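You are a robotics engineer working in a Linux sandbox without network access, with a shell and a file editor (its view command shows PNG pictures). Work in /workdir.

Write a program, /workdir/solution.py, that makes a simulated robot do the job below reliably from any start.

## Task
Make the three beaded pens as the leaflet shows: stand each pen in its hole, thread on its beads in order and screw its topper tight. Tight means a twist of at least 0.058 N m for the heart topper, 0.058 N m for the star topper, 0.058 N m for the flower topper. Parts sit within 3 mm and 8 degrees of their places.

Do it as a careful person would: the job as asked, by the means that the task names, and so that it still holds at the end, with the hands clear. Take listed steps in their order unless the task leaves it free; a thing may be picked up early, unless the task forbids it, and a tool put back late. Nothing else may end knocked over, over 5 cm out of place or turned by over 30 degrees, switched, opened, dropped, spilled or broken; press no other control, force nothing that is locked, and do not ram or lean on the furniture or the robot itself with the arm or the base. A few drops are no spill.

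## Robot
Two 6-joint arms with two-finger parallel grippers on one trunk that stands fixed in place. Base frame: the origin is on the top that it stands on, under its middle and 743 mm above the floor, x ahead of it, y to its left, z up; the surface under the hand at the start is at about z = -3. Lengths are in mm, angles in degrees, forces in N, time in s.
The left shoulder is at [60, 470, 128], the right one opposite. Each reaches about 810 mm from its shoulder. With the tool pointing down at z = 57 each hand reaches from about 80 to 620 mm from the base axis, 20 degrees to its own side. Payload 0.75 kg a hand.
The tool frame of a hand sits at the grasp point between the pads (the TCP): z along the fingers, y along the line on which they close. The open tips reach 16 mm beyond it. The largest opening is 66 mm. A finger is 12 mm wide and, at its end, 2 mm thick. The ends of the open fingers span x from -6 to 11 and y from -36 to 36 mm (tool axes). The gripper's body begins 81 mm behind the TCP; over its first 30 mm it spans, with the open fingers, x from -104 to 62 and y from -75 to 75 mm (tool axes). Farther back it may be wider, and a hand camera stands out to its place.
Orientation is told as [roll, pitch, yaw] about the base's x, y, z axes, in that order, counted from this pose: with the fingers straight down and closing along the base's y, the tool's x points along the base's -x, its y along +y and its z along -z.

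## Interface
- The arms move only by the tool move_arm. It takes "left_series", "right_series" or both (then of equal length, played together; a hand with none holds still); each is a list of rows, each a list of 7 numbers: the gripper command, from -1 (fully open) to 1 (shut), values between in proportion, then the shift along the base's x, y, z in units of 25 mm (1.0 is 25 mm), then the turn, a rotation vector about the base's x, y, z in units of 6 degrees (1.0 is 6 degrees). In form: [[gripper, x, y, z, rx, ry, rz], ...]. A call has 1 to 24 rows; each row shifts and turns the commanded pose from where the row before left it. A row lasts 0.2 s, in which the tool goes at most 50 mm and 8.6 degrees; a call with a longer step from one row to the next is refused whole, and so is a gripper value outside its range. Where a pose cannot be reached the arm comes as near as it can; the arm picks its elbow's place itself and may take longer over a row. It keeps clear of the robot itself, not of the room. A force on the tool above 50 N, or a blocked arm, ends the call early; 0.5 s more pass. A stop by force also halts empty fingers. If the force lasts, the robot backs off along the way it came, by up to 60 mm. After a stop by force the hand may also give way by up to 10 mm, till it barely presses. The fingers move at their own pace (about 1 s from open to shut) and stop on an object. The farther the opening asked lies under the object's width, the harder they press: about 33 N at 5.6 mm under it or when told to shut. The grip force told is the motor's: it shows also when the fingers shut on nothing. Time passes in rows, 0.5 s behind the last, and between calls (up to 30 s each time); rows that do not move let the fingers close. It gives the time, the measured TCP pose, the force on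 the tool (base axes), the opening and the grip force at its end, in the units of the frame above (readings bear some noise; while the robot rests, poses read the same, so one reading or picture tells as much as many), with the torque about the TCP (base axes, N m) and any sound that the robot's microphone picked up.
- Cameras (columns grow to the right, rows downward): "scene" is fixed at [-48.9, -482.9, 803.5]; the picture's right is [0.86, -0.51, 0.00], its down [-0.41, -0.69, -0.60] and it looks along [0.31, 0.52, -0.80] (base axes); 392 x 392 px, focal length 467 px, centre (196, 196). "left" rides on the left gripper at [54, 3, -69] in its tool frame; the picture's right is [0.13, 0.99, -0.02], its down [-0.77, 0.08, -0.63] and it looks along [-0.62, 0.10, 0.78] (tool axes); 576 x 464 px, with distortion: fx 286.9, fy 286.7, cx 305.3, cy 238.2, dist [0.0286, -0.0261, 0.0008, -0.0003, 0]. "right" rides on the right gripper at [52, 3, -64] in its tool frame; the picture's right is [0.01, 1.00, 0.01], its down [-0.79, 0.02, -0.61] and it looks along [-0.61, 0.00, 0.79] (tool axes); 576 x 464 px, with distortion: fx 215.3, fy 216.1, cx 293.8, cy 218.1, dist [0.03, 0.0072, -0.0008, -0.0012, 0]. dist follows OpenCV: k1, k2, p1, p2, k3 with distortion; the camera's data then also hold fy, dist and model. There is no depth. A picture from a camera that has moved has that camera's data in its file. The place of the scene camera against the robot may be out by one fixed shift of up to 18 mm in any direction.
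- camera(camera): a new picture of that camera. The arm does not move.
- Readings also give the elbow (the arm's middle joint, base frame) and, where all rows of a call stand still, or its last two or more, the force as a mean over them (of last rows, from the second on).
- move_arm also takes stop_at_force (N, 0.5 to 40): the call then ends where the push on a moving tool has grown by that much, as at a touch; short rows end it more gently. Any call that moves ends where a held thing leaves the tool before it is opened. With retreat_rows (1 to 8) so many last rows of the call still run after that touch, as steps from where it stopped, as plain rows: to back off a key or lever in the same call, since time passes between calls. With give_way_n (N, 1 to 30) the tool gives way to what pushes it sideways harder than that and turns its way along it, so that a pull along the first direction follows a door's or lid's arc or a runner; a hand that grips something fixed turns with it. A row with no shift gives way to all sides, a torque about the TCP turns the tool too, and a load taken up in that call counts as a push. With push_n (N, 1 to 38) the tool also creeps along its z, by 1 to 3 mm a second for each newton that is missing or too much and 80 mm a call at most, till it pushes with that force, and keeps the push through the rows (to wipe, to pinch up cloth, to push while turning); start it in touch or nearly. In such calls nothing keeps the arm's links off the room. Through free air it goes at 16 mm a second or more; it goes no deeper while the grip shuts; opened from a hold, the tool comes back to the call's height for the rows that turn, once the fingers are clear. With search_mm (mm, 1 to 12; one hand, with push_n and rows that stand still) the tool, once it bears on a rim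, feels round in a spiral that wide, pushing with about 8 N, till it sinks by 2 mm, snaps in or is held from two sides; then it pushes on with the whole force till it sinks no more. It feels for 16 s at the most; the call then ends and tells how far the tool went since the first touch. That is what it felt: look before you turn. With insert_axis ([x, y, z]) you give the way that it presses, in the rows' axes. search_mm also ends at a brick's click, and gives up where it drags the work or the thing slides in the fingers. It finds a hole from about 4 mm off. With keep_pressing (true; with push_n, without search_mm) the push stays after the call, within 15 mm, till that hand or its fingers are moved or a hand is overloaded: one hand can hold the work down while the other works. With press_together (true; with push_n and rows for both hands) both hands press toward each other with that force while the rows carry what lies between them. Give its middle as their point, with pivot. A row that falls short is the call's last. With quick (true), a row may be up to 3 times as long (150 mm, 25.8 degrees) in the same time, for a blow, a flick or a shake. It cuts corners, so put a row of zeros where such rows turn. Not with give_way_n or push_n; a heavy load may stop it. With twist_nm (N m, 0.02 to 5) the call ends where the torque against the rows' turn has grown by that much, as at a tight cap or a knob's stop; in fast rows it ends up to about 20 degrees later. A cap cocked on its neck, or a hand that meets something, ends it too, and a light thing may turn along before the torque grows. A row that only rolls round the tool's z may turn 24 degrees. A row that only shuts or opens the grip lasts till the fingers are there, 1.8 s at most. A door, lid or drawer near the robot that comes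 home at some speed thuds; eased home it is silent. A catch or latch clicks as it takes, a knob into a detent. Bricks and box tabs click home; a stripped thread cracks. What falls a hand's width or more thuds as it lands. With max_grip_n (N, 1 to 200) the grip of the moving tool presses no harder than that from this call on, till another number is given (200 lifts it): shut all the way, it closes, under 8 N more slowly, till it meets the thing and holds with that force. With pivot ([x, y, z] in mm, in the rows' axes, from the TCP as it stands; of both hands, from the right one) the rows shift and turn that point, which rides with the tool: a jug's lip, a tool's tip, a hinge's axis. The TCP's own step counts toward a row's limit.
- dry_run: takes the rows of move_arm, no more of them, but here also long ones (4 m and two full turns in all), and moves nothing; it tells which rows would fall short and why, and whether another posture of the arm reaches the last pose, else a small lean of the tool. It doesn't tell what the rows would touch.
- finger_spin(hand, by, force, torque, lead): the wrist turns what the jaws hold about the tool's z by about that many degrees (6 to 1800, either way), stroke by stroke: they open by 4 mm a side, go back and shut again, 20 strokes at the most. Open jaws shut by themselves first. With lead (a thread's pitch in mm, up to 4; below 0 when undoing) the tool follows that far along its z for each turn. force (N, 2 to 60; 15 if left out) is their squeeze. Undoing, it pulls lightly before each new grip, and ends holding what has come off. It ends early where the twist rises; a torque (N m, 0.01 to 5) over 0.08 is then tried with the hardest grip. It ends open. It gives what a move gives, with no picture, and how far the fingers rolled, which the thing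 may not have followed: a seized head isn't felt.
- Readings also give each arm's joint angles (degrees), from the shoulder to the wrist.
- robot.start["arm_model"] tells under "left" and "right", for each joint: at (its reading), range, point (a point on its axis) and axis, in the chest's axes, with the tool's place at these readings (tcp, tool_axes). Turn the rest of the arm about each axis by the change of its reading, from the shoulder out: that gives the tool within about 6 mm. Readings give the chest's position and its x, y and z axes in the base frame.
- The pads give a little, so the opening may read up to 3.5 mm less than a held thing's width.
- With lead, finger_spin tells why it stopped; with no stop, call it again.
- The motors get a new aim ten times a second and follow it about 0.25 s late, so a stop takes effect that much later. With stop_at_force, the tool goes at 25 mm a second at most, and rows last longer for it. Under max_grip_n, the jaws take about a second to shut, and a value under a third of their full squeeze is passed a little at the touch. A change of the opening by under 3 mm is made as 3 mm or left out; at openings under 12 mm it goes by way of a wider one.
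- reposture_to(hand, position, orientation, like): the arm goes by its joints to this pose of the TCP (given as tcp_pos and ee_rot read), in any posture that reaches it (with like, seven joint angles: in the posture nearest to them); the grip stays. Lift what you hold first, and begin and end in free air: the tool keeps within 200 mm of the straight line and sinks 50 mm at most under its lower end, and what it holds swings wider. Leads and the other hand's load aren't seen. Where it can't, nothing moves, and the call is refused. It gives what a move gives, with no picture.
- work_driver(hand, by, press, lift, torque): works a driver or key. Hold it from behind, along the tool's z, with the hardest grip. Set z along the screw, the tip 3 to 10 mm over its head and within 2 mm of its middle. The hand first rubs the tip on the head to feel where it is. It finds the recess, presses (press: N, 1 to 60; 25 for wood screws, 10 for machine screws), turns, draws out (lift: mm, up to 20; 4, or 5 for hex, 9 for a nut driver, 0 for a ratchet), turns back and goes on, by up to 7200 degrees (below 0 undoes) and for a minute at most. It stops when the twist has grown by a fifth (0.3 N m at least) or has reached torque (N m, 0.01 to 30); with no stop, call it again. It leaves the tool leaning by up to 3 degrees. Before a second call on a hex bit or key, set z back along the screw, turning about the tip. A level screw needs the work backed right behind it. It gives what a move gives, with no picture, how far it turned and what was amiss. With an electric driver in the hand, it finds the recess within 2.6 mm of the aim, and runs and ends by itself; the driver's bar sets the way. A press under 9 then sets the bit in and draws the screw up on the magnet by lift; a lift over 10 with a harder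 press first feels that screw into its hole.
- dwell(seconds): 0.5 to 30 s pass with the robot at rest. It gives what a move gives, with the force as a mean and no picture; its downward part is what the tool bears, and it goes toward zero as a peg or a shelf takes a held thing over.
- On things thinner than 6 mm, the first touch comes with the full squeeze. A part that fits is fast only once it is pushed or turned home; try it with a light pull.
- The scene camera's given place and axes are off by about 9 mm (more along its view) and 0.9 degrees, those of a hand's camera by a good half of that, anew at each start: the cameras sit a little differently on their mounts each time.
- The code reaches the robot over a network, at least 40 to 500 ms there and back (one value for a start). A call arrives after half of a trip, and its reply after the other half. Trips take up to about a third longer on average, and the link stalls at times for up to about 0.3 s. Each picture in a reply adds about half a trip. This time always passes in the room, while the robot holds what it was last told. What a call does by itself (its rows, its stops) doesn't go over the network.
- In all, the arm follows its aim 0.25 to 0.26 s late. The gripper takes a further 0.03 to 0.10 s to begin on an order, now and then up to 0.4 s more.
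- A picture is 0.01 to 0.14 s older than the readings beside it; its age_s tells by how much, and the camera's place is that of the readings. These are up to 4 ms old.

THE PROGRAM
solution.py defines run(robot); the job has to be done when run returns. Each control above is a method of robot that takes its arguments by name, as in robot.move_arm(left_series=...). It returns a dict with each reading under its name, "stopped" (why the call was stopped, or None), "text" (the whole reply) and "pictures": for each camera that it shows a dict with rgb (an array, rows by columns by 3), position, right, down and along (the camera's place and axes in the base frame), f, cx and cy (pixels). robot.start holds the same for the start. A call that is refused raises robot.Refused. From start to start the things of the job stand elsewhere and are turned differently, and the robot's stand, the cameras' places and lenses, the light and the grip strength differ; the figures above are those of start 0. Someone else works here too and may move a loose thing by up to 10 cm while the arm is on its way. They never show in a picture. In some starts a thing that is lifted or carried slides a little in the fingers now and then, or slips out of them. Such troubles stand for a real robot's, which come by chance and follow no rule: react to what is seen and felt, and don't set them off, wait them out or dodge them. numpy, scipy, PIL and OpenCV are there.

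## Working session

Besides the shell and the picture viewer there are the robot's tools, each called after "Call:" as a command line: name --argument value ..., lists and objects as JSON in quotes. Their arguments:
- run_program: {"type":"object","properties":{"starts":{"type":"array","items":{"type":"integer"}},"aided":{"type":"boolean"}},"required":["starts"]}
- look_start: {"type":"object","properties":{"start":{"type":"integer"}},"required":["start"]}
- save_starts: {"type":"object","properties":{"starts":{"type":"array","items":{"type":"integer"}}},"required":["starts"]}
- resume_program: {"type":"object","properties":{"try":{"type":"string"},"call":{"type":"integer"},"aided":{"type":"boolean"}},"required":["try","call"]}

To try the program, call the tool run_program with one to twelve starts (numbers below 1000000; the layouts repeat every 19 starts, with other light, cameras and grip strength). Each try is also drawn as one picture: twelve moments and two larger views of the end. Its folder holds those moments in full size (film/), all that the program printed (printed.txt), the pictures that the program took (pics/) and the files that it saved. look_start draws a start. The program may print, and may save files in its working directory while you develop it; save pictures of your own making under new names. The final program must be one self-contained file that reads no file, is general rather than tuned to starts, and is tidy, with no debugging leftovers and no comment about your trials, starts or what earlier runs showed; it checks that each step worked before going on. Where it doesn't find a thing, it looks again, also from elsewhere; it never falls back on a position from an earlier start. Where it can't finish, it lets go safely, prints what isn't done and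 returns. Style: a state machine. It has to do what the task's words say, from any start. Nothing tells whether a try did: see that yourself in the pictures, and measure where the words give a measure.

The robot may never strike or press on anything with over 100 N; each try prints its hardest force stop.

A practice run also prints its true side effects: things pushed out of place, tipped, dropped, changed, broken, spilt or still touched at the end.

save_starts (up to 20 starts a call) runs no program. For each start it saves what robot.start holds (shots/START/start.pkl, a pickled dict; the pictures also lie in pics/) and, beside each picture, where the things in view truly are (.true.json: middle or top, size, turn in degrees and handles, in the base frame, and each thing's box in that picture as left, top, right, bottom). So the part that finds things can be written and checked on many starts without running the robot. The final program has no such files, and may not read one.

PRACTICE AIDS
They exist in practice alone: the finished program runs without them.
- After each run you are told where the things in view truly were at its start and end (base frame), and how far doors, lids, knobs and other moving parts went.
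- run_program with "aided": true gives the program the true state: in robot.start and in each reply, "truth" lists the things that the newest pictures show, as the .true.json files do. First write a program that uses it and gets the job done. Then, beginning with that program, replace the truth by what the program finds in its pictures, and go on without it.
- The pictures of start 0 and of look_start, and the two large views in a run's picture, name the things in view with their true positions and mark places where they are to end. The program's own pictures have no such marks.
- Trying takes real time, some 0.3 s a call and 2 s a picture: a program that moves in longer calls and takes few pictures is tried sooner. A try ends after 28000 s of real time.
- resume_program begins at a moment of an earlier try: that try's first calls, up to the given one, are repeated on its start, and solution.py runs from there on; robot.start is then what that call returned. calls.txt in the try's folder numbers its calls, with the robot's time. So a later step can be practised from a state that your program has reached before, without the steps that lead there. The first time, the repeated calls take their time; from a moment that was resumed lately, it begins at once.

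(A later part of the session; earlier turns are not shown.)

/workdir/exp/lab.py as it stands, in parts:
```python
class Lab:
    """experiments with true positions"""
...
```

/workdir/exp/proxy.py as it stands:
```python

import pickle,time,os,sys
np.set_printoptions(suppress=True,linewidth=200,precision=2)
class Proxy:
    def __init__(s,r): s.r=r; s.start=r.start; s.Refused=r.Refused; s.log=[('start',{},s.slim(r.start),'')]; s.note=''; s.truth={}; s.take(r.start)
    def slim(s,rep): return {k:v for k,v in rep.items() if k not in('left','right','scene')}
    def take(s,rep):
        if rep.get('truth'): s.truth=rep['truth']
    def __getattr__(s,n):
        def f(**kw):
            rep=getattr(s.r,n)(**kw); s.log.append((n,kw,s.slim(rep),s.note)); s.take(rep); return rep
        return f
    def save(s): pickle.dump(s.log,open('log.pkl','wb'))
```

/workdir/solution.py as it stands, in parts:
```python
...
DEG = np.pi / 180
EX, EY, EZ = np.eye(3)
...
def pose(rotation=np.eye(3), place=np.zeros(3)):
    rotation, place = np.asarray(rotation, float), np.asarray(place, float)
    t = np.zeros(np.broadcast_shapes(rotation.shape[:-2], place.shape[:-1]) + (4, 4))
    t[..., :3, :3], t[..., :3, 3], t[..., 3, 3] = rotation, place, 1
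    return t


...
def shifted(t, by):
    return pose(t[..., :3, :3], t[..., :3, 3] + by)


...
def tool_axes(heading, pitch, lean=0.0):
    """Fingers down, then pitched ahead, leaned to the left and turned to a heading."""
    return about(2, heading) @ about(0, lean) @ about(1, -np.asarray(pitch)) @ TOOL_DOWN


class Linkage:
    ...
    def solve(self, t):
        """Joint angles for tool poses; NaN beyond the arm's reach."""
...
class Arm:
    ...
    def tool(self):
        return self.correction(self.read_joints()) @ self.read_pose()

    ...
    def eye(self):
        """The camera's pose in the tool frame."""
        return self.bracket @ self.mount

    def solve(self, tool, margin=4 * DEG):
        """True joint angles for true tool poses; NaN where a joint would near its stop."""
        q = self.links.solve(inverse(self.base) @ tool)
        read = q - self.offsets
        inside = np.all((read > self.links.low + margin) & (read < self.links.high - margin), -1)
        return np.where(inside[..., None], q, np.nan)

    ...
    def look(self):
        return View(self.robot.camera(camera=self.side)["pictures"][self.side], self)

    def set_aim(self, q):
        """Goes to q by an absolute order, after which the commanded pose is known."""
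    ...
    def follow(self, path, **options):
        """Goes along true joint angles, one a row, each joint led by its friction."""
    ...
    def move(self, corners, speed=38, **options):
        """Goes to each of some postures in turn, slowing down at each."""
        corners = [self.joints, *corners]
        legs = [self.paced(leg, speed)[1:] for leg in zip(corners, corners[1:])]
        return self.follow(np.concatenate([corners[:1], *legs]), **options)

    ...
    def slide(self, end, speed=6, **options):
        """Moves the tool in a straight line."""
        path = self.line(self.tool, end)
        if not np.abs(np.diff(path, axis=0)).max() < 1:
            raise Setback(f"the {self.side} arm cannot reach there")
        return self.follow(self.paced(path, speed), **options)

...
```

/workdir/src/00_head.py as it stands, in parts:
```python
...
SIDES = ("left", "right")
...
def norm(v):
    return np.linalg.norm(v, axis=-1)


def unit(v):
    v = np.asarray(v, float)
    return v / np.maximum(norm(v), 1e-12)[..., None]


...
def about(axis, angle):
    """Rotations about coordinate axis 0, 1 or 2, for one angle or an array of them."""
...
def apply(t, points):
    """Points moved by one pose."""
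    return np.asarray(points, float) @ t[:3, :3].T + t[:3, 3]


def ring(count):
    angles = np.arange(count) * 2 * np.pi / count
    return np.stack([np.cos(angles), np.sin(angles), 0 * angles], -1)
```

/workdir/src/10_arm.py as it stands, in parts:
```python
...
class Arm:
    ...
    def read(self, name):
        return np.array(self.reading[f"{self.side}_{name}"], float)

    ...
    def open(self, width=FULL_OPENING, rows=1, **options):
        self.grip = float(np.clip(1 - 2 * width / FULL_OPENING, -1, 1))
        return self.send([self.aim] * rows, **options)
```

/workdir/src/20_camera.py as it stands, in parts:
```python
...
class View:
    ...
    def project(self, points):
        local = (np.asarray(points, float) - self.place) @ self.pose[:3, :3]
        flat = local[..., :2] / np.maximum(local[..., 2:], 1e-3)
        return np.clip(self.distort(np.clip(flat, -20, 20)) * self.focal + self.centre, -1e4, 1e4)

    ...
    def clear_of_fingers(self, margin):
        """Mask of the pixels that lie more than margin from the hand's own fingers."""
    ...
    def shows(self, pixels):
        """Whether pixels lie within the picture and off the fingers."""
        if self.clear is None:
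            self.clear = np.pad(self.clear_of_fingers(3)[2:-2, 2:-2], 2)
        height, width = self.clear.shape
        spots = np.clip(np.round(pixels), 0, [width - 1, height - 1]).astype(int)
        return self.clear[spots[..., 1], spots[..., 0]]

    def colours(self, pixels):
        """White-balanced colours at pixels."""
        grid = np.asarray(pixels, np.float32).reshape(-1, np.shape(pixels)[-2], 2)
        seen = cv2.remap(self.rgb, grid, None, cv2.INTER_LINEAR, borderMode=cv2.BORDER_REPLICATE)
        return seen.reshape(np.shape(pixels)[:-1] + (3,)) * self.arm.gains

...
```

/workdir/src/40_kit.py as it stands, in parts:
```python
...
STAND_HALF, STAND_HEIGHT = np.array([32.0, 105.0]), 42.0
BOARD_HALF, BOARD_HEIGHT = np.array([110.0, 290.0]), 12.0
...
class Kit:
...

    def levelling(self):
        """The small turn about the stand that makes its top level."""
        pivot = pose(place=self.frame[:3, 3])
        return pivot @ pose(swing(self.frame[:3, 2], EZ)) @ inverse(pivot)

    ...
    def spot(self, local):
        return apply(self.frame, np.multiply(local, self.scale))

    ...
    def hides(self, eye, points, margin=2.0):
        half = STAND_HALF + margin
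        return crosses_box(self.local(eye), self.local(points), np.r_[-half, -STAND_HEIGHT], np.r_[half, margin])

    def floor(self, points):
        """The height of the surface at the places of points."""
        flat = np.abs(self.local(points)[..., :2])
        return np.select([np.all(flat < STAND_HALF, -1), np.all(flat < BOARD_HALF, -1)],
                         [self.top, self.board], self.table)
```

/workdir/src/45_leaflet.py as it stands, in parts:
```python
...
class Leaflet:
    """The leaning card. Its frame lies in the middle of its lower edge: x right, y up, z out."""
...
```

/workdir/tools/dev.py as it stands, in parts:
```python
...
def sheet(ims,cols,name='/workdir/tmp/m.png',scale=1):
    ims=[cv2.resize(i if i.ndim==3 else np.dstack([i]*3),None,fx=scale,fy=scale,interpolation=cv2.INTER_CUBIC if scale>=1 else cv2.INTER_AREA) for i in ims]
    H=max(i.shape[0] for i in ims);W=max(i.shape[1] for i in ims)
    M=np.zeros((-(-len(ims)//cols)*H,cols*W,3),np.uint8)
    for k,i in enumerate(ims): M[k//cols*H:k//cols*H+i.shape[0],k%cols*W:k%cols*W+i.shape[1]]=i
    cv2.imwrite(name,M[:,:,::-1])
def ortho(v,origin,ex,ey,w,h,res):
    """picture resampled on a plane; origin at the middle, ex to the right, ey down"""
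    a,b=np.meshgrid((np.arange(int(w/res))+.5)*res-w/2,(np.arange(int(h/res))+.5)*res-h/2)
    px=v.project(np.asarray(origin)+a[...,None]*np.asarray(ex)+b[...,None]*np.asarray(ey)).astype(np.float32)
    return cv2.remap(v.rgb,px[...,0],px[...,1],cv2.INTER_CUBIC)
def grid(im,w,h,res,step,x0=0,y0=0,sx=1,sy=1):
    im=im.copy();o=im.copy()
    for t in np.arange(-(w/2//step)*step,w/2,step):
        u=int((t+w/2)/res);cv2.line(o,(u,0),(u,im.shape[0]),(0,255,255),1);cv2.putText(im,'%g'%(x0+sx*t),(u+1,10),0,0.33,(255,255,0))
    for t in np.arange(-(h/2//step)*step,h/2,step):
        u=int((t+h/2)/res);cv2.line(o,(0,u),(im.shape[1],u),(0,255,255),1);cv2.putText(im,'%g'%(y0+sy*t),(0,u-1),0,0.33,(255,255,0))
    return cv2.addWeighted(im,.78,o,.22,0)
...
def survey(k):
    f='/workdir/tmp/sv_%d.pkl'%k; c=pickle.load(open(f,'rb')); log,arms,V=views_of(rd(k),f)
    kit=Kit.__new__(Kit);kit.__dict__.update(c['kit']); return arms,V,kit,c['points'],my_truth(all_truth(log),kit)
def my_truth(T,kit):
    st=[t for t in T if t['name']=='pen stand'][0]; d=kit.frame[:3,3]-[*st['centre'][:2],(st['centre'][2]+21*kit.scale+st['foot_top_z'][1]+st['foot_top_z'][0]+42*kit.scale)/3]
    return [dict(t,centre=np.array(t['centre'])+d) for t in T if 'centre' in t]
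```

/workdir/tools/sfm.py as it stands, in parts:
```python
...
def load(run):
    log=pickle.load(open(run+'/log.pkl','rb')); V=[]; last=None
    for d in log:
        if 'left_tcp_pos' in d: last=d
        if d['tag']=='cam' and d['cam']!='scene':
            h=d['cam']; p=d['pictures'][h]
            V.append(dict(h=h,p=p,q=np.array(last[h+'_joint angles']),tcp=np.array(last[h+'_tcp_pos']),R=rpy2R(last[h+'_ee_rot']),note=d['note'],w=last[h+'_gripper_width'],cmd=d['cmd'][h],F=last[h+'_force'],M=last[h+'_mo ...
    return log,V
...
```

```bash
cd /workdir && cat > tmp/a.py <<'E'
exec(open('/workdir/tools/dev.py').read())
log=pickle.load(open(sys.argv[1]+'/log.pkl','rb'))
keys=set()
for i,(n,kw,d,note) in enumerate(log):
    keys|=set(d)
    if n=='camera': print(i,[(t['name'][:6],t['centre'],t['yaw'],t['tilt'],t['foot_top_z']) for t in d['truth'] if t['name'] in('heart topper','teal pen','red bead')])
print(keys)
for n,kw,d,note in log[11:28]: print(n,d.get('right_tcp_pos'),d.get('right_joint angles'),d.get('right_force'),d.get('right_moment'),d.get('left_moment'))
E
python3 tmp/a.py runs/019_start0 | sed 's/\.0//g'
```

```text
4 [('red be', [328, -112, 151], 21, 1, [141, 161]), ('teal p', [328, -112, 92], -148, 1, [16, 167]), ('heart ', [327, -112, 181], -120, 1, [163, 199])]
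9 [('red be', [330, -110, 151], 21, 1, [141, 161]), ('teal p', [329, -111, 92], -148, 1, [16, 167]), ('heart ', [330, -110, 181], -120, 1, [163, 199])]
10 [('red be', [330, -110, 151], 21, 1, [141, 161]), ('teal p', [329, -111, 92], -148, 1, [16, 167]), ('heart ', [330, -110, 181], -120, 1, [163, 199])]
26 [('red be', [328, -113, 154], 21, 1, [144, 164]), ('teal p', [329, -113, 95], -148, 1, [19, 170]), ('heart ', [327, -113, 184], 60, 1, [166, 202])]
45 [('red be', [326, -116, 154], 20, 2, [144, 164]), ('teal p', [327, -116, 95], -150, 2, [19, 170]), ('heart ', [324, -116, 183], -120, 2, [165, 201])]
64 [('red be', [322, -119, 154], 18, 3, [144, 164]), ('teal p', [324, -118, 94], -151, 3, [19, 170]), ('heart ', [320, -120, 183], 61, 3, [164, 201])]
83 [('red be', [316, -124, 154], 15, 4, [143, 164]), ('teal p', [318, -121, 94], -155, 4, [18, 170]), ('heart ', [314, -126, 182], -119, 5, [163, 201])]
102 [('red be', [333, -113, 151], 17, 2, [141, 161]), ('teal p', [331, -114, 92], -152, 2, [16, 167]), ('heart ', [334, -113, 180], -109, 2, [162, 198])]
121 [('red be', [330, -114, 152], 18, 2, [143, 162]), ('teal p', [332, -114, 93], -152, 2, [17, 169]), ('heart ', [329, -114, 181], 122, 2, [163, 199])]
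141 [('red be', [327, -115, 152], 17, 2, [142, 162]), ('teal p', [328, -115, 93], -152, 2, [17, 168]), ('heart ', [326, -115, 180], -58, 2, [162, 198])]
160 [('red be', [326, -115, 151], 17, 2, [142, 161]), ('teal p', [328, -115, 92], -153, 2, [17, 168]), ('heart ', [325, -115, 179], 123, 2, [161, 197])]
179 [('red be', [324, -116, 151], 16, 2, [141, 162]), ('teal p', [326, -116, 92], -153, 2, [16, 168]), ('heart ', [323, -116, 179], -57, 2, [161, 197])]
{'right_ee_rot', 't', 'right_elbow', "left joints allow a turn about the tool's z of", 'chest axes', "right joints allow a turn about the tool's z of", 'right_tcp_pos', 'left_mean force', 'right_gripper_width', 'left_tcp_pos', 'truth', 'left_force', 'right_mean force', 'chest position', 'left_joint angles', 'left_grip_force', 'right_grip_force', 'text', 'left_gripper_width', 'right_joint angles', 'left_moment', 'arm_model', 'taken', 'stopped', 'left_elbow', 'right_moment', 'right_force', 'left_ee_rot', 'pictures'}
move_arm [331.1, -113.9, 222.2] [52, 18.6, 0, 66, 1.6, 96.4, -7.4] [2.8, 3.5, 7.7] [-0.23, 0.3, 01] [-0.13, -08, 0.17]
move_arm [332.1, -113.9, 198.4] [52, 18.6, 0, 70.6, 1.4, 92, -7.4] [14.2, 17.5, 5.5] [-0.24, 0.28, 0] [-0.12, -08, 0.15]
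move_arm [331.2, -113.2, 198.3] [52, 18.6, 0, 70.6, 1.6, 92, -7.4] [12.8, 15.9, 5.7] [-0.17, 0.27, 0] [-08, -05, 0.14]
move_arm [330.6, -114.4, 198.4] [52.2, 17.7, 0, 71.9, 1.2, 90.8, 7.3] [10, 14.1, 9] [-03, 0.47, 03] [-09, -0.1, 08]
move_arm [330.2, -114.7, 198.3] [52.4, 17.6, 0, 72.1, 0.9, 90.6, 22.5] [10.8, 14.3, 9.3] [-0.12, 0.67, 03] [-0.14, -0.22, 07]
move_arm [330, -114.6, 198.1] [52.6, 17.5, 0, 72.1, 0.5, 90.6, 37.5] [10.6, 13.3, 7.2] [-04, 0.71, 05] [-0.13, -0.17, -01]
move_arm [329.6, -114.3, 198.1] [52.9, 17.5, 0, 72.1, -0.2, 90.6, 52.9] [7.9, 10.6, 3.8] [03, 0.39, 01] [-0.11, -0.13, -06]
move_arm [329.5, -114.2, 198.1] [53.1, 17.5, 0, 72.1, -0.6, 90.6, 68] [7.4, 8.5, 2.9] [0.19, 0.51, 0] [-0.1, -08, -04]
move_arm [329, -114.4, 198.3] [53.4, 17.5, 0, 72.1, -1, 90.7, 83.1] [-4.6, -4.8, -2.6] [0.52, -0.19, 06] [-0.14, -0.18, 0.16]
move_arm [328.1, -115.3, 199.5] [53.6, 17.5, 0, 71.9, -1.4, 91.3, 98.3] [-8.8, -11.4, -7.5] [0.61, -05, 03] [01, -07, 04]
move_arm [327.8, -116.3, 200.8] [53.6, 17.6, 0, 71.6, -1.7, 91.8, 113.5] [-10.4, -14.7, -13.6] [0.5, 0.1, 02] [0.14, -0.15, 02]
move_arm [327.5, -116.5, 201.1] [53.7, 17.8, 0, 71.2, -1.7, 92.5, 128.6] [-13, -16.5, -15.1] [0.46, 0, 04] [0.1, -0.12, -0.19]
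move_arm [327.5, -116.3, 201.1] [53.7, 18.3, 0, 70.4, -1.6, 93.3, 143.3] [-13.2, -17.9, -15.2] [0.49, -05, 04] [06, -0.1, -0.23]
move_arm [327.3, -116.3, 201.2] [53.6, 18.6, 0, 70.1, -1.5, 93.8, 158.3] [-12.2, -14.9, -14.1] [0.46, -03, 01] [0, -0.14, -03]
move_arm [327.3, -116, 201.3] [53.5, 19, 0, 69.4, -1.3, 94.6, 173.1] [-13.2, -17.5, -16.4] [0.55, 02, 02] [-02, -0.15, -0.24]
camera None None None None None
move_arm [327, -116.3, 201.3] [53.5, 19, 0, 69.3, -1.2, 94.7, 173.3] [-6.3, -8.2, -6.2] [0.21, -0.35, -01] [-0.1, -0.3, 09]
```

```bash
cd /workdir && cat > exp/e9.py <<'E'
def main(robot):
    lab=Lab(robot,'/workdir/tmp/sv_0.pkl');L,R,kit=lab.L,lab.R,lab.kit;s=kit.scale
    lab.d=kit.frame[:3,3]-[331,-37,54.4];L.grip=1
    R.grip=0.1;R.set_aim(R.joints);c=np.array([325,-114.5,178])+lab.d
    def tr():
        R.look();t=[x for x in robot.truth if x['name']=='heart topper'][0];p=[x for x in robot.truth if x['name']=='teal pen'][0]
        print('   ',len(robot.log)-1,t['centre'],t['yaw'],p['centre'],p['yaw']);return t['yaw']
    for k in range(7):
        yaw=(tr()+10)%180-10
        T=pose(tool_axes(yaw*DEG,0),c+16.3*EZ)
        R.move([R.solve(shifted(T,25*EZ))]);R.slide(T);R.open(0,2);M=[];S=set();q=R.joints
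        for i in range(12):
            R.follow([q+np.eye(6)[5]*(2*i+j)*7.5*DEG for j in (0,1,2)]);M.append(int(round(100*R.read('moment')[2])))
            S|={(i,key,str(R.reading[key])) for key in R.reading if key[:4] not in('left','righ','ches','t','text','stop','pict','trut')}
        print(k,M,S,R.tool[:3,3],R.opening)
        R.open(30,2);R.slide(shifted(R.tool,25*EZ))
    tr()
E
cat src/*.py exp/proxy.py exp/survey.py exp/lab.py exp/e9.py > solution.py; tail -1 runs/019_start0/calls.txt
```

```text
317 556.2 s move_arm
```

Call:
resume_program --try "019_start0" --call 317 --aided true

```text
start 0: the program ran to its end; ended at 752 s after 135 calls; force stops 0; side effects: pen teal is still touched; picture: runs/020_start0/film.png
truly, at the start (base frame, mm): pink pen middle [311.0, 182.0, 25.0], turned -92.0 degrees; white bead middle [230.0, -261.0, 20.0], turned -2.0 degrees; red bead middle [354.0, -315.0, 20.0], turned 25.0 degrees; pink bead middle [169.0, -64.0, 7.0], turned -93.0 degrees; purple pen middle [309.0, 126.0, 25.0], turned -92.0 degrees; blue bead middle [153.0, -289.0, 7.0], turned -149.0 degrees; white bead middle [441.0, 24.0, 20.0], turned 5.0 degrees; purple bead middle [198.0, -118.0, 7.0], turned 102.0 degrees; teal pen middle [313.0, 238.0, 25.0], turned -92.0 degrees; yellow bead middle [401.0, -120.0, 20.0], turned 160.0 degrees; teal bead middle [275.0, -204.0, 20.0], turned -23.0 degrees; white bead middle [272.0, -64.0, 20.0], turned -142.0 degrees; heart topper middle [165.0, -197.0, 4.0], turned 141.0 degrees; star topper middle [161.0, 51.0, 4.0], turned -112.0 degrees; flower topper middle [144.0, -48.0, 4.0], turned 99.0 degrees; pen stand middle [331.0, -37.0, 32.0], turned -92.0 degrees
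truly, at the end (base frame, mm): pink pen middle [311.0, 182.0, 25.0], turned -92.0 degrees; white bead middle [326.0, -113.0, 132.0], turned 79.0 degrees; red bead middle [326.0, -113.0, 151.0], turned 113.0 degrees; pink bead middle [169.0, -64.0, 7.0], turned -93.0 degrees; purple pen middle [309.0, 126.0, 25.0], turned -92.0 degrees; blue bead middle [153.0, -289.0, 7.0], turned -149.0 degrees; white bead middle [442.0, 24.0, 19.0], turned 5.0 degrees; purple bead middle [198.0, -118.0, 7.0], turned 102.0 degrees; teal pen middle [326.0, -114.0, 92.0], turned -54.0 degrees; yellow bead middle [401.0, -119.0, 19.0], turned 160.0 degrees; teal bead middle [326.0, -113.0, 113.0], turned 67.0 degrees; white bead middle [272.0, -64.0, 19.0], turned -142.0 degrees; heart topper middle [326.0, -113.0, 178.0], turned 138.0 degrees; star topper middle [161.0, 51.0, 4.0], turned -112.0 degrees; flower topper middle [144.0, -48.0, 4.0], turned 99.0 degrees; pen stand middle [331.0, -43.0, 32.0], turned -94.0 degrees
    2 [326.0, -114.0, 178.0] -56.0 [327.0, -115.0, 92.0] -152.0
0 [4, 7, 4, 6, 3, 9, 7, 8, 10, 9, 15, 22] set() [ 330.3  -115.24  195.07] 11.5
    21 [328.0, -115.0, 178.0] 125.0 [328.0, -115.0, 92.0] -153.0
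1 [25, 37, 35, 35, 31, 36, 31, 28, 40, 27, 37, 30] set() [ 329.42 -116.    195.35] 11.5
    40 [327.0, -114.0, 178.0] -52.0 [328.0, -115.0, 92.0] 93.0
2 [28, 38, 25, 28, 37, 25, 33, 34, 27, 36, 33, 32] set() [ 330.62 -116.42  195.06] 11.5
    59 [328.0, -115.0, 178.0] 130.0 [328.0, -116.0, 92.0] -80.0
3 [39, 34, 33, 37, 26, 35, 36, 24, 30, 32, 29, 37] set() [ 332.12 -115.53  194.61] 11.5
    78 [327.0, -113.0, 178.0] -48.0 [327.0, -115.0, 92.0] 108.0
4 [27, 21, 35, 28, 20, 29, 24, 35, 31, 19, 26, 27] set() [ 330.09 -113.91  195.69] 11.5
    97 [327.0, -113.0, 178.0] 134.0 [327.0, -113.0, 92.0] -66.0
5 [33, 35, 26, 30, 33, 29, 16, 29, 27, 27, 31, 18] set() [ 329.98 -114.2   195.93] 11.5
    116 [327.0, -113.0, 178.0] -45.0 [327.0, -114.0, 92.0] 119.0
6 [32, 33, 18, 33, 28, 22, 35, 34, 20, 36, 24, 15] set() [ 329.92 -115.    194.25] 11.5
    135 [326.0, -113.0, 178.0] 138.0 [326.0, -114.0, 92.0] -54.0
```

```bash
cd /workdir
cat > tmp/a.py <<'E'
exec(open('/workdir/tools/dev.py').read())
def ch(c): c=np.log(c+1e-3);return np.stack([c[...,0]-c[...,1],c[...,2]-c[...,1],np.exp(c[...,1])],-1)
for k in range(0,19,2):
    arms,V,kit,P,T=survey(k);lf=Leaflet(P,kit)
    rng=np.random.default_rng(0)
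    S={'stand':kit.spot(rng.uniform(-1,1,(200,3))*[28,100,0]),'board':kit.spot(rng.uniform(-1,1,(400,3))*[105,280,0]-42*EZ),'leaf':apply(lf.frame,rng.uniform(-1,1,(400,3))*[180,130,0]+[0,145,0])}
    for a in arms.values():
        txt=''
        for n,G in S.items():
            C=[]
            for v in V:
                if v.arm is a:
                    px=v.project(G);ok=v.shows(px)
                    if n=='board': ok&=~kit.hides(v.place,G)
                    if ok.sum()>40: C.append(ch(np.median(v.colours(px)[ok],0)))
            txt+=' %s %s±%s'%(n,np.median(C,0),np.std(C,0))
        print(k,a.side[0],txt.replace('0.','.').replace('  ',' '))
E
python3 tmp/a.py
```

```text
0 l  stand [ .04 -.18 .99]±[.  .  .03] board [-.  -.03 .58]±[.01 .02 .05] leaf [ .06 -.11 .98]±[.  .01 .07]
0 r  stand [ .14 -.12 .77]±[.01 .01 .05] board [.09 .01 .45]±[.01 .01 .03] leaf [ .15 -.06 .75]±[.  .01 .03]
2 l  stand [ .13 -.21 1.01]±[.01 .01 .03] board [ .13 -.11 .66]±[.01 .01 .06] leaf [ .12 -.2  1.08]±[.02 .02 .06]
2 r  stand [-.04 -.22 1.03]±[.01 .01 .04] board [-.06 -.11 .66]±[.01 .01 .06] leaf [-.04 -.2  1.07]±[.01 .01 .06]
4 l  stand [ .13 -.11 1.07]±[.05 .01 .11] board [ .15 -.03 .52]±[.01 .01 .03] leaf [ .15 -.09 .97]±[.01 .01 .04]
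4 r  stand [ .12 -.19 1.12]±[.02 .01 .03] board [ .1 -.11 .55]±[.01 .01 .03] leaf [ .11 -.18 .95]±[.01 .01 .03]
6 l  stand [ .11 -.13 1.03]±[.01 .01 .06] board [ .1 -.01 .52]±[.01 .01 .03] leaf [ .11 -.08 .92]±[.01 .02 .03]
6 r  stand [ .  -.12 1.27]±[.02 .03 .05] board [ .07 -.04 .63]±[.01 .01 .05] leaf [ .06 -.1  1.1 ]±[.01 .02 .06]
8 l  stand [ .15 -.21 .84]±[.01 .  .04] board [ .08 -.09 .45]±[.01 .02 .04] leaf [ .12 -.15 .84]±[.01 .01 .05]
8 r  stand [ .18 -.18 .85]±[.01 .  .06] board [ .11 -.08 .45]±[.01 .01 .02] leaf [ .14 -.13 .83]±[.01 .01 .06]
10 l  stand [.  .  1.28]±[. . .] board [ .01 -.03 .96]±[.01 .01 .07] leaf [ .  -.04 1.27]±[.  .03 . ]
10 r  stand [ .03 -.15 1.13]±[.01 .  .05] board [ .08 -.02 .61]±[.01 .01 .05] leaf [ .1 -.11 .89]±[.01 .01 .04]
12 l  stand [ .13 -.14 .99]±[.02 .  .1 ] board [ .09 -.04 .6 ]±[.01 .02 .06] leaf [ .12 -.14 .91]±[.04 .03 .03]
12 r  stand [ .11 -.22 1.06]±[.01 .  .08] board [ .07 -.11 .6 ]±[.01 .01 .04] leaf [ .1 -.21 .85]±[.03 .14 .06]
14 l  stand [ .03 -.11 1.23]±[.03 .02 .16] board [-.01 -.03 .63]±[.01 .01 .04] leaf [ .05 -.12 1. ]±[.01 .01 .06]
14 r  stand [ .  -.08 1.27]±[.01 .04 .02] board [ .12 -.04 .7 ]±[.  .  .03] leaf [ .14 -.12 1.11]±[.04 .  .05]
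16 l  stand [ .01 -.1  1.26]±[.04 .03 .05] board [.11 .01 .63]±[.01 .01 .04] leaf [ .04 -.05 1.22]±[.06 .03 .08]
16 r  stand [ .13 -.17 1.08]±[.02 .01 .07] board [ .12 -.05 .51]±[.01 .01 .03] leaf [ .15 -.12 1. ]±[.02 .01 .08]
18 l  stand [ .03 -.18 1.22]±[.02 .01 .11] board [ .01 -.06 .59]±[.01 .01 .03] leaf [ .09 -.18 1.01]±[.01 .01 .04]
18 r  stand [ .1 -.23 1.14]±[.03 .  .06] board [ .07 -.11 .57]±[.01 .01 .03] leaf [ .15 -.23 .92]±[.  .01 .06]
```

```bash
cd /workdir && python3 - <<'E'
s=open('src/40_kit.py').read()
s=s.replace('''    def levelling(self):''','''    def white_balance(self, views):
        """The gains with which these views show the board as a middle grey."""
        spots = self.spot(np.c_[np.random.default_rng(0).uniform(-1, 1, (400, 2)) * BOARD_HALF, [-STAND_HEIGHT] * 400])
        greys = []
        for view in views:
            pixels = view.project(spots)
            greys.append(view.colours(pixels)[view.shows(pixels) & ~self.hides(view.place, spots)])
        return (views[0].arm.gains * 0.5 / np.median(np.concatenate(greys), 0)).astype(np.float32)

    def levelling(self):''')
open('src/40_kit.py','w').write(s)
s=open('tools/dev.py').read()
s=s.replace("kit.__dict__.update(c['kit']); return","kit.__dict__.update(c['kit'])\n    for a in arms.values(): a.gains=kit.white_balance([v for v in V if v.arm is a])\n    return")
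open('tools/dev.py','w').write(s)
E
cat > tmp/a.py <<'E'
exec(open('/workdir/tools/dev.py').read())
D=[];ims=[]
for k in range(19):
    arms,V,kit,P,T=survey(k)
    print(k,[(0.5/a.gains[1]).round() for a in arms.values()],end=' ')
    if k in(10,14): ims+=[V[7].rgb[::-1,::-1],V[22].rgb[::-1,::-1]]
    rng=np.random.default_rng(0)
    for v in V:
        for t in T:
            n=t['name'];c=t['centre']
            if 'bead' in n: G=c+unit(rng.normal(size=(30,3)))*6.5
            elif 'topper' in n and t['tilt']==90: ax=about(2,(t['yaw']-90)*DEG)[:,0];G=c+unit(rng.normal(size=(30,3)))*3
            elif n.endswith('pen'): G=c+kit.frame[:3,0]*rng.uniform(-50,0,(30,1))+unit(rng.normal(size=(30,3)))*3
            else: continue
            px=v.project(G)
            if v.shows(px).all() and norm(c-v.place)<400 and not kit.hides(v.place,G).any(): D.append((n,k,v.arm.side,np.median(v.colours(px),0)))
        G=np.c_[rng.uniform(80,110,30),rng.uniform(-300,300,30),[kit.table]*30];px=v.project(G);ok=v.shows(px)
        if ok.sum()>10: D.append(('table',k,v.arm.side,np.median(v.colours(px)[ok],0)))
pickle.dump(D,open('tmp/cols.pkl','wb'))
im=np.full((464*2,1152,3),255,np.uint8)
col={'white bead':(150,150,150),'red bead':(255,0,0),'pink bead':(255,100,200),'blue bead':(0,0,255),'purple bead':(140,0,200),'yellow bead':(220,200,0),'teal bead':(0,180,160),'heart topper':(120,0,0),'star topper':(120,120,0),'flower topper':(255,130,0),'pink pen':(160,50,120),'teal pen':(0,90,80),'purple pen':(60,0,100),'table':(0,0,0)}
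for n,k,s,c in D:
    h,sa,va=cv2.cvtColor(c[None,None].astype(np.float32),cv2.COLOR_RGB2HSV)[0,0];x=int(((h+220)%360)*3.2)
    cv2.circle(im,(x,int(460-sa*450)),1,col[n],-1);cv2.circle(im,(x,int(924-va*350)),1,col[n],-1)
for h in range(0,360,20): cv2.putText(im,'|%d'%h,(int(((h+220)%360)*3.2),475),0,.4,(0,0,0))
a=np.vstack([np.hstack(ims[:2]),np.hstack(ims[2:])]);sheet([np.hstack([im,cv2.resize(a,(700,928))])],1)
E
python3 tmp/a.py | sed 's/np.float32//g'
```

```text
0 [(116.0), (89.0)] 1 [(116.0), (112.0)] 2 [(132.0), (131.0)] 3 [(115.0), (126.0)] 4 [(104.0), (107.0)] 5 [(126.0), (142.0)] 6 [(100.0), (123.0)] 7 [(102.0), (98.0)] 8 [(91.0), (89.0)] 9 [(114.0), (129.0)] 10 [(198.0), (119.0)] 11 [(116.0), (106.0)] 12 [(121.0), (119.0)] 13 [(114.0), (108.0)] 14 [(126.0), (138.0)] 15 [(124.0), (129.0)] 16 [(125.0), (102.0)] 17 [(144.0), (142.0)] 18 [(121.0), (111.0)] 
```

View /workdir/tmp/m.png

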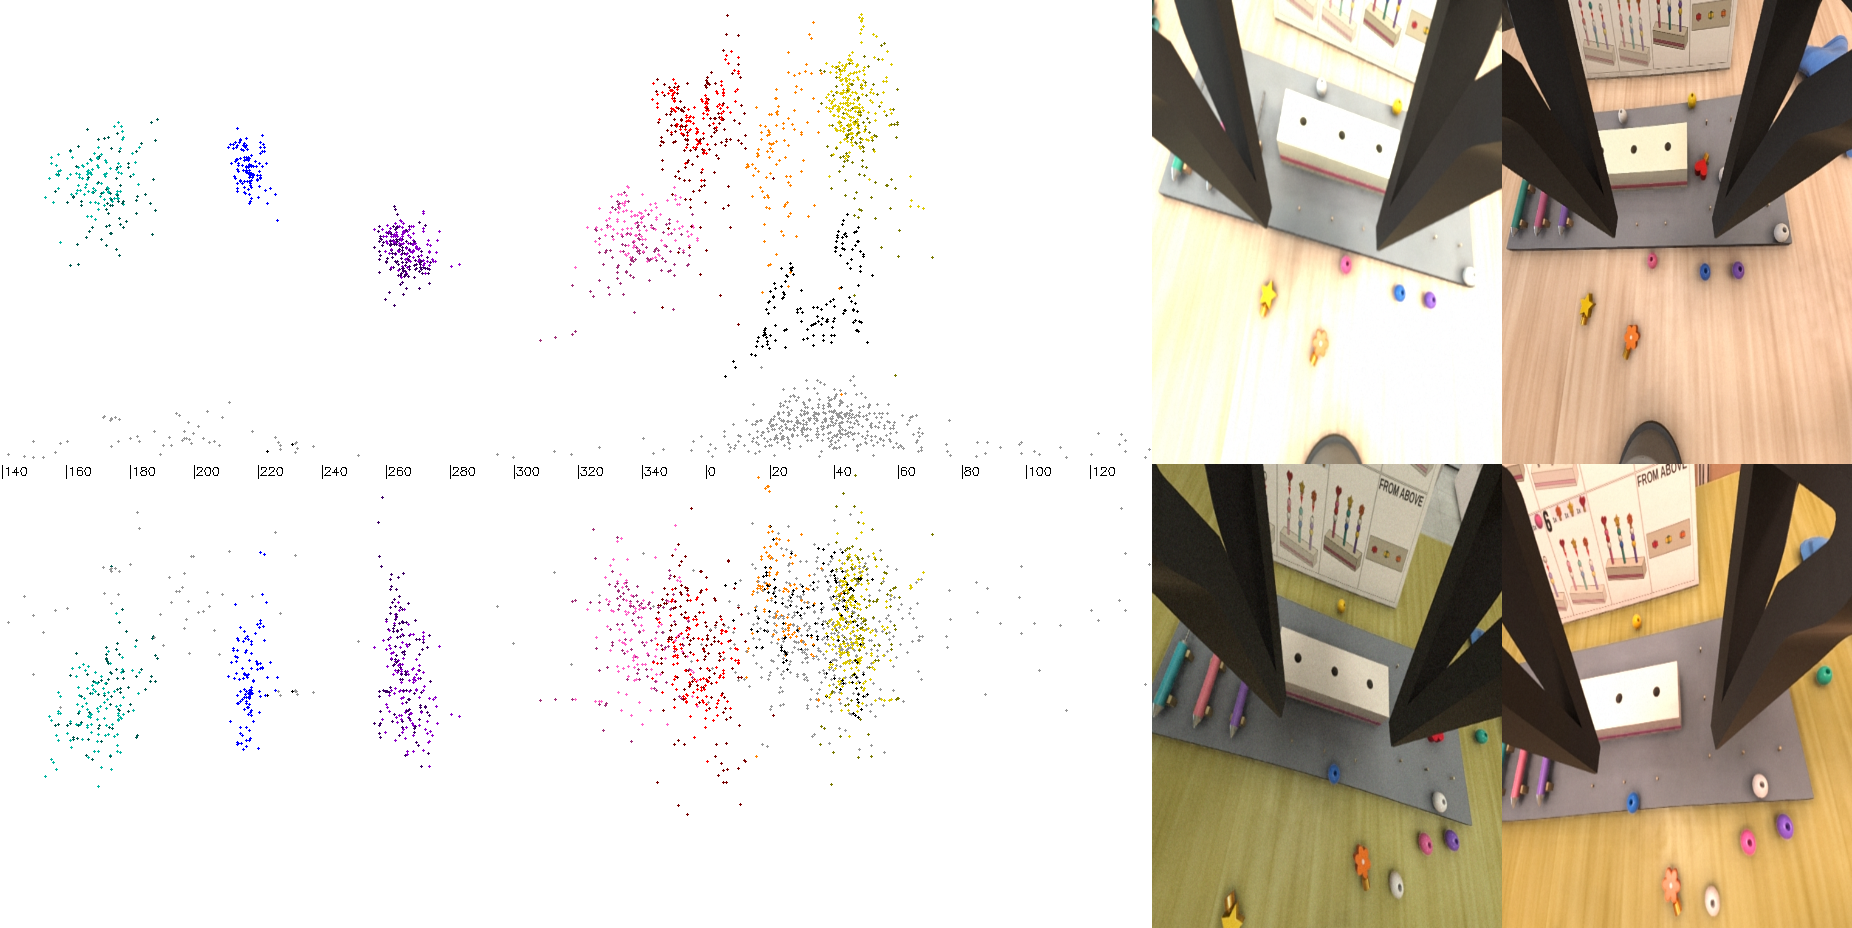

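```bash
cd /workdir && cat > tmp/a.py <<'E'
exec(open('/workdir/tools/dev.py').read())
ims=[]
for k in range(19):
    arms,V,kit,P,T=survey(k)
    for a in arms.values():
        b=np.array([np.percentile(v.rgb[v.clear_of_fingers(3)][:,1],70) for v in V if v.arm is a])
        if b.min()<.66*np.median(b) or b.max()>1.35*np.median(b) or k==10: print(k,a.side,b.astype(int))
for d in sorted(glob.glob('shots/*'),key=lambda d:int(d[6:])):
    s=pickle.load(open(d+'/start.pkl','rb'));print(d[6:],[int(100*(s['pictures'][h]['rgb'].min(2)>250).mean()) for h in SIDES],end='; ')
E
python3 tmp/a.py
```

```text
10 left [255 254 254 254 254 255 254 255 255 255 254 255 255 253 248]
10 right [166 163 169 163 144 181 179 195 197 182 175 172 169 178 141]
0 [0, 0]; 1 [0, 0]; 2 [0, 0]; 3 [0, 0]; 4 [0, 0]; 5 [0, 0]; 6 [0, 0]; 7 [0, 0]; 8 [0, 0]; 9 [0, 0]; 10 [15, 0]; 11 [0, 0]; 12 [0, 0]; 13 [0, 0]; 14 [0, 0]; 15 [0, 0]; 16 [0, 0]; 17 [0, 0]; 18 [0, 0]; 19 [0, 0]; 20 [0, 0]; 21 [0, 0]; 22 [0, 0]; 23 [0, 0]; 38 [0, 0]; 39 [0, 0]; 57 [0, 0]; 76 [0, 0]; 95 [0, 4]; 
```

```bash
cd /workdir && cat > tmp/a.py <<'E'
exec(open('/workdir/tools/dev.py').read())
ims=[]
for k in (4,12,14,16,18):
    arms,V,kit,P,T=survey(k)
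    G=kit.spot(np.random.default_rng(0).uniform(-1,1,(400,3))*[105,280,0]-42*EZ)
    for a in arms.values():
        b=[];nz=[]
        for v in V:
            if v.arm is a:
                px=v.project(G);ok=v.shows(px)&~kit.hides(v.place,G);b.append(int(100*np.median(v.colours(px)[ok,1])) if ok.sum()>10 else 0)
                g=v.rgb[...,1].astype(np.float32);nz.append(int(10*np.median(np.abs(g-cv2.blur(g,(3,3))))))
        print(k,a.side[0],*b,'|',*nz)
E
python3 tmp/a.py
```

```text
4 l 44 51 52 52 50 50 50 44 49 46 50 53 47 44 45 | 10 11 11 11 11 12 11 10 10 10 11 11 11 11 11
4 r 43 52 50 52 46 51 51 44 53 49 50 50 46 50 49 | 6 6 6 6 5 6 6 5 5 5 5 6 5 5 6
12 l 39 47 51 52 55 52 47 48 46 51 48 54 49 47 42 | 6 6 7 7 6 7 6 6 6 6 6 7 6 6 6
12 r 46 48 54 48 54 50 49 45 56 49 50 51 45 50 53 | 5 6 6 6 5 6 5 5 5 5 6 6 5 5 5
14 l 47 50 52 49 48 0 52 41 46 49 53 52 49 49 46 | 15 15 16 16 16 17 16 14 14 14 15 16 16 16 16
14 r 49 57 48 47 51 53 47 49 49 51 51 52 51 46 50 | 8 8 8 8 8 10 8 8 7 7 8 8 8 8 10
16 l 45 50 51 54 55 55 47 49 45 45 49 46 53 49 49 | 15 15 15 14 14 15 15 14 14 14 15 16 14 14 15
16 r 51 53 50 50 49 55 48 45 47 46 47 51 49 51 50 | 5 6 6 6 5 6 5 5 5 5 5 6 5 5 5
18 l 47 47 51 48 50 50 50 50 49 42 53 48 48 49 47 | 12 12 13 13 13 14 13 12 12 12 12 13 13 13 13
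18 r 49 49 51 52 52 53 49 44 53 50 48 50 48 48 54 | 5 5 5 5 5 5 5 5 5 5 5 5 5 5 5
```

```bash
cd /workdir && cat > tmp/a.py <<'E'
exec(open('/workdir/tools/dev.py').read())
best={n:[] for n in('heart','star','flower')};sizes={n:[] for n in best}
for k in range(19):
    arms,V,kit,P,T=survey(k);s=kit.scale
    for t in T:
        n=t['name'].split()[0]
        if n in best:
            sizes[n].append(np.array(t['size'])/s)
            if t['tilt']!=90: print(k,t['name'],t['centre'],t['yaw'],t['tilt'],t['centre'][2]-kit.floor(t['centre']));continue
            c=t['centre'].copy();c[2]=kit.floor(c)+12*s;ax=about(2,(t['yaw']-90)*DEG)[:,0]
            for v in V:
                if v.shows(v.project(c+ring(8)*20)).all():
                    d=v.place-c;q=v.focal[0]/(-d@v.pose[:3,2])*unit(d)[2]
                    best[n].append((q,grid(ortho(v,c,np.cross(ax,EZ)*s,-ax*s,48,48,.11),48,48,.11,5,0,0,1,-1)))
            best[n]=sorted(best[n],key=lambda b:-b[0])[:4]
print({n:np.mean(x,0) for n,x in sizes.items()})
sheet([b[1] for n in best for b in best[n]],4)
E
python3 tmp/a.py
```

```text
4 flower topper [199.86  92.34  26.18] -82.0 0 16.929083644923566
7 heart topper [161.61 -68.71  11.56] -103.0 117 12.574114917031535
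7 flower topper [196.61 -35.71  29.56] 14.0 0 18.486557977504916
18 flower topper [181.66 -10.62  13.3 ] -35.0 104 15.245599307253869
{'heart': array([27.21, 11.92, 33.04]), 'star': array([28.57, 11.92, 35.87]), 'flower': array([24.32, 11.92, 35.87])}
```

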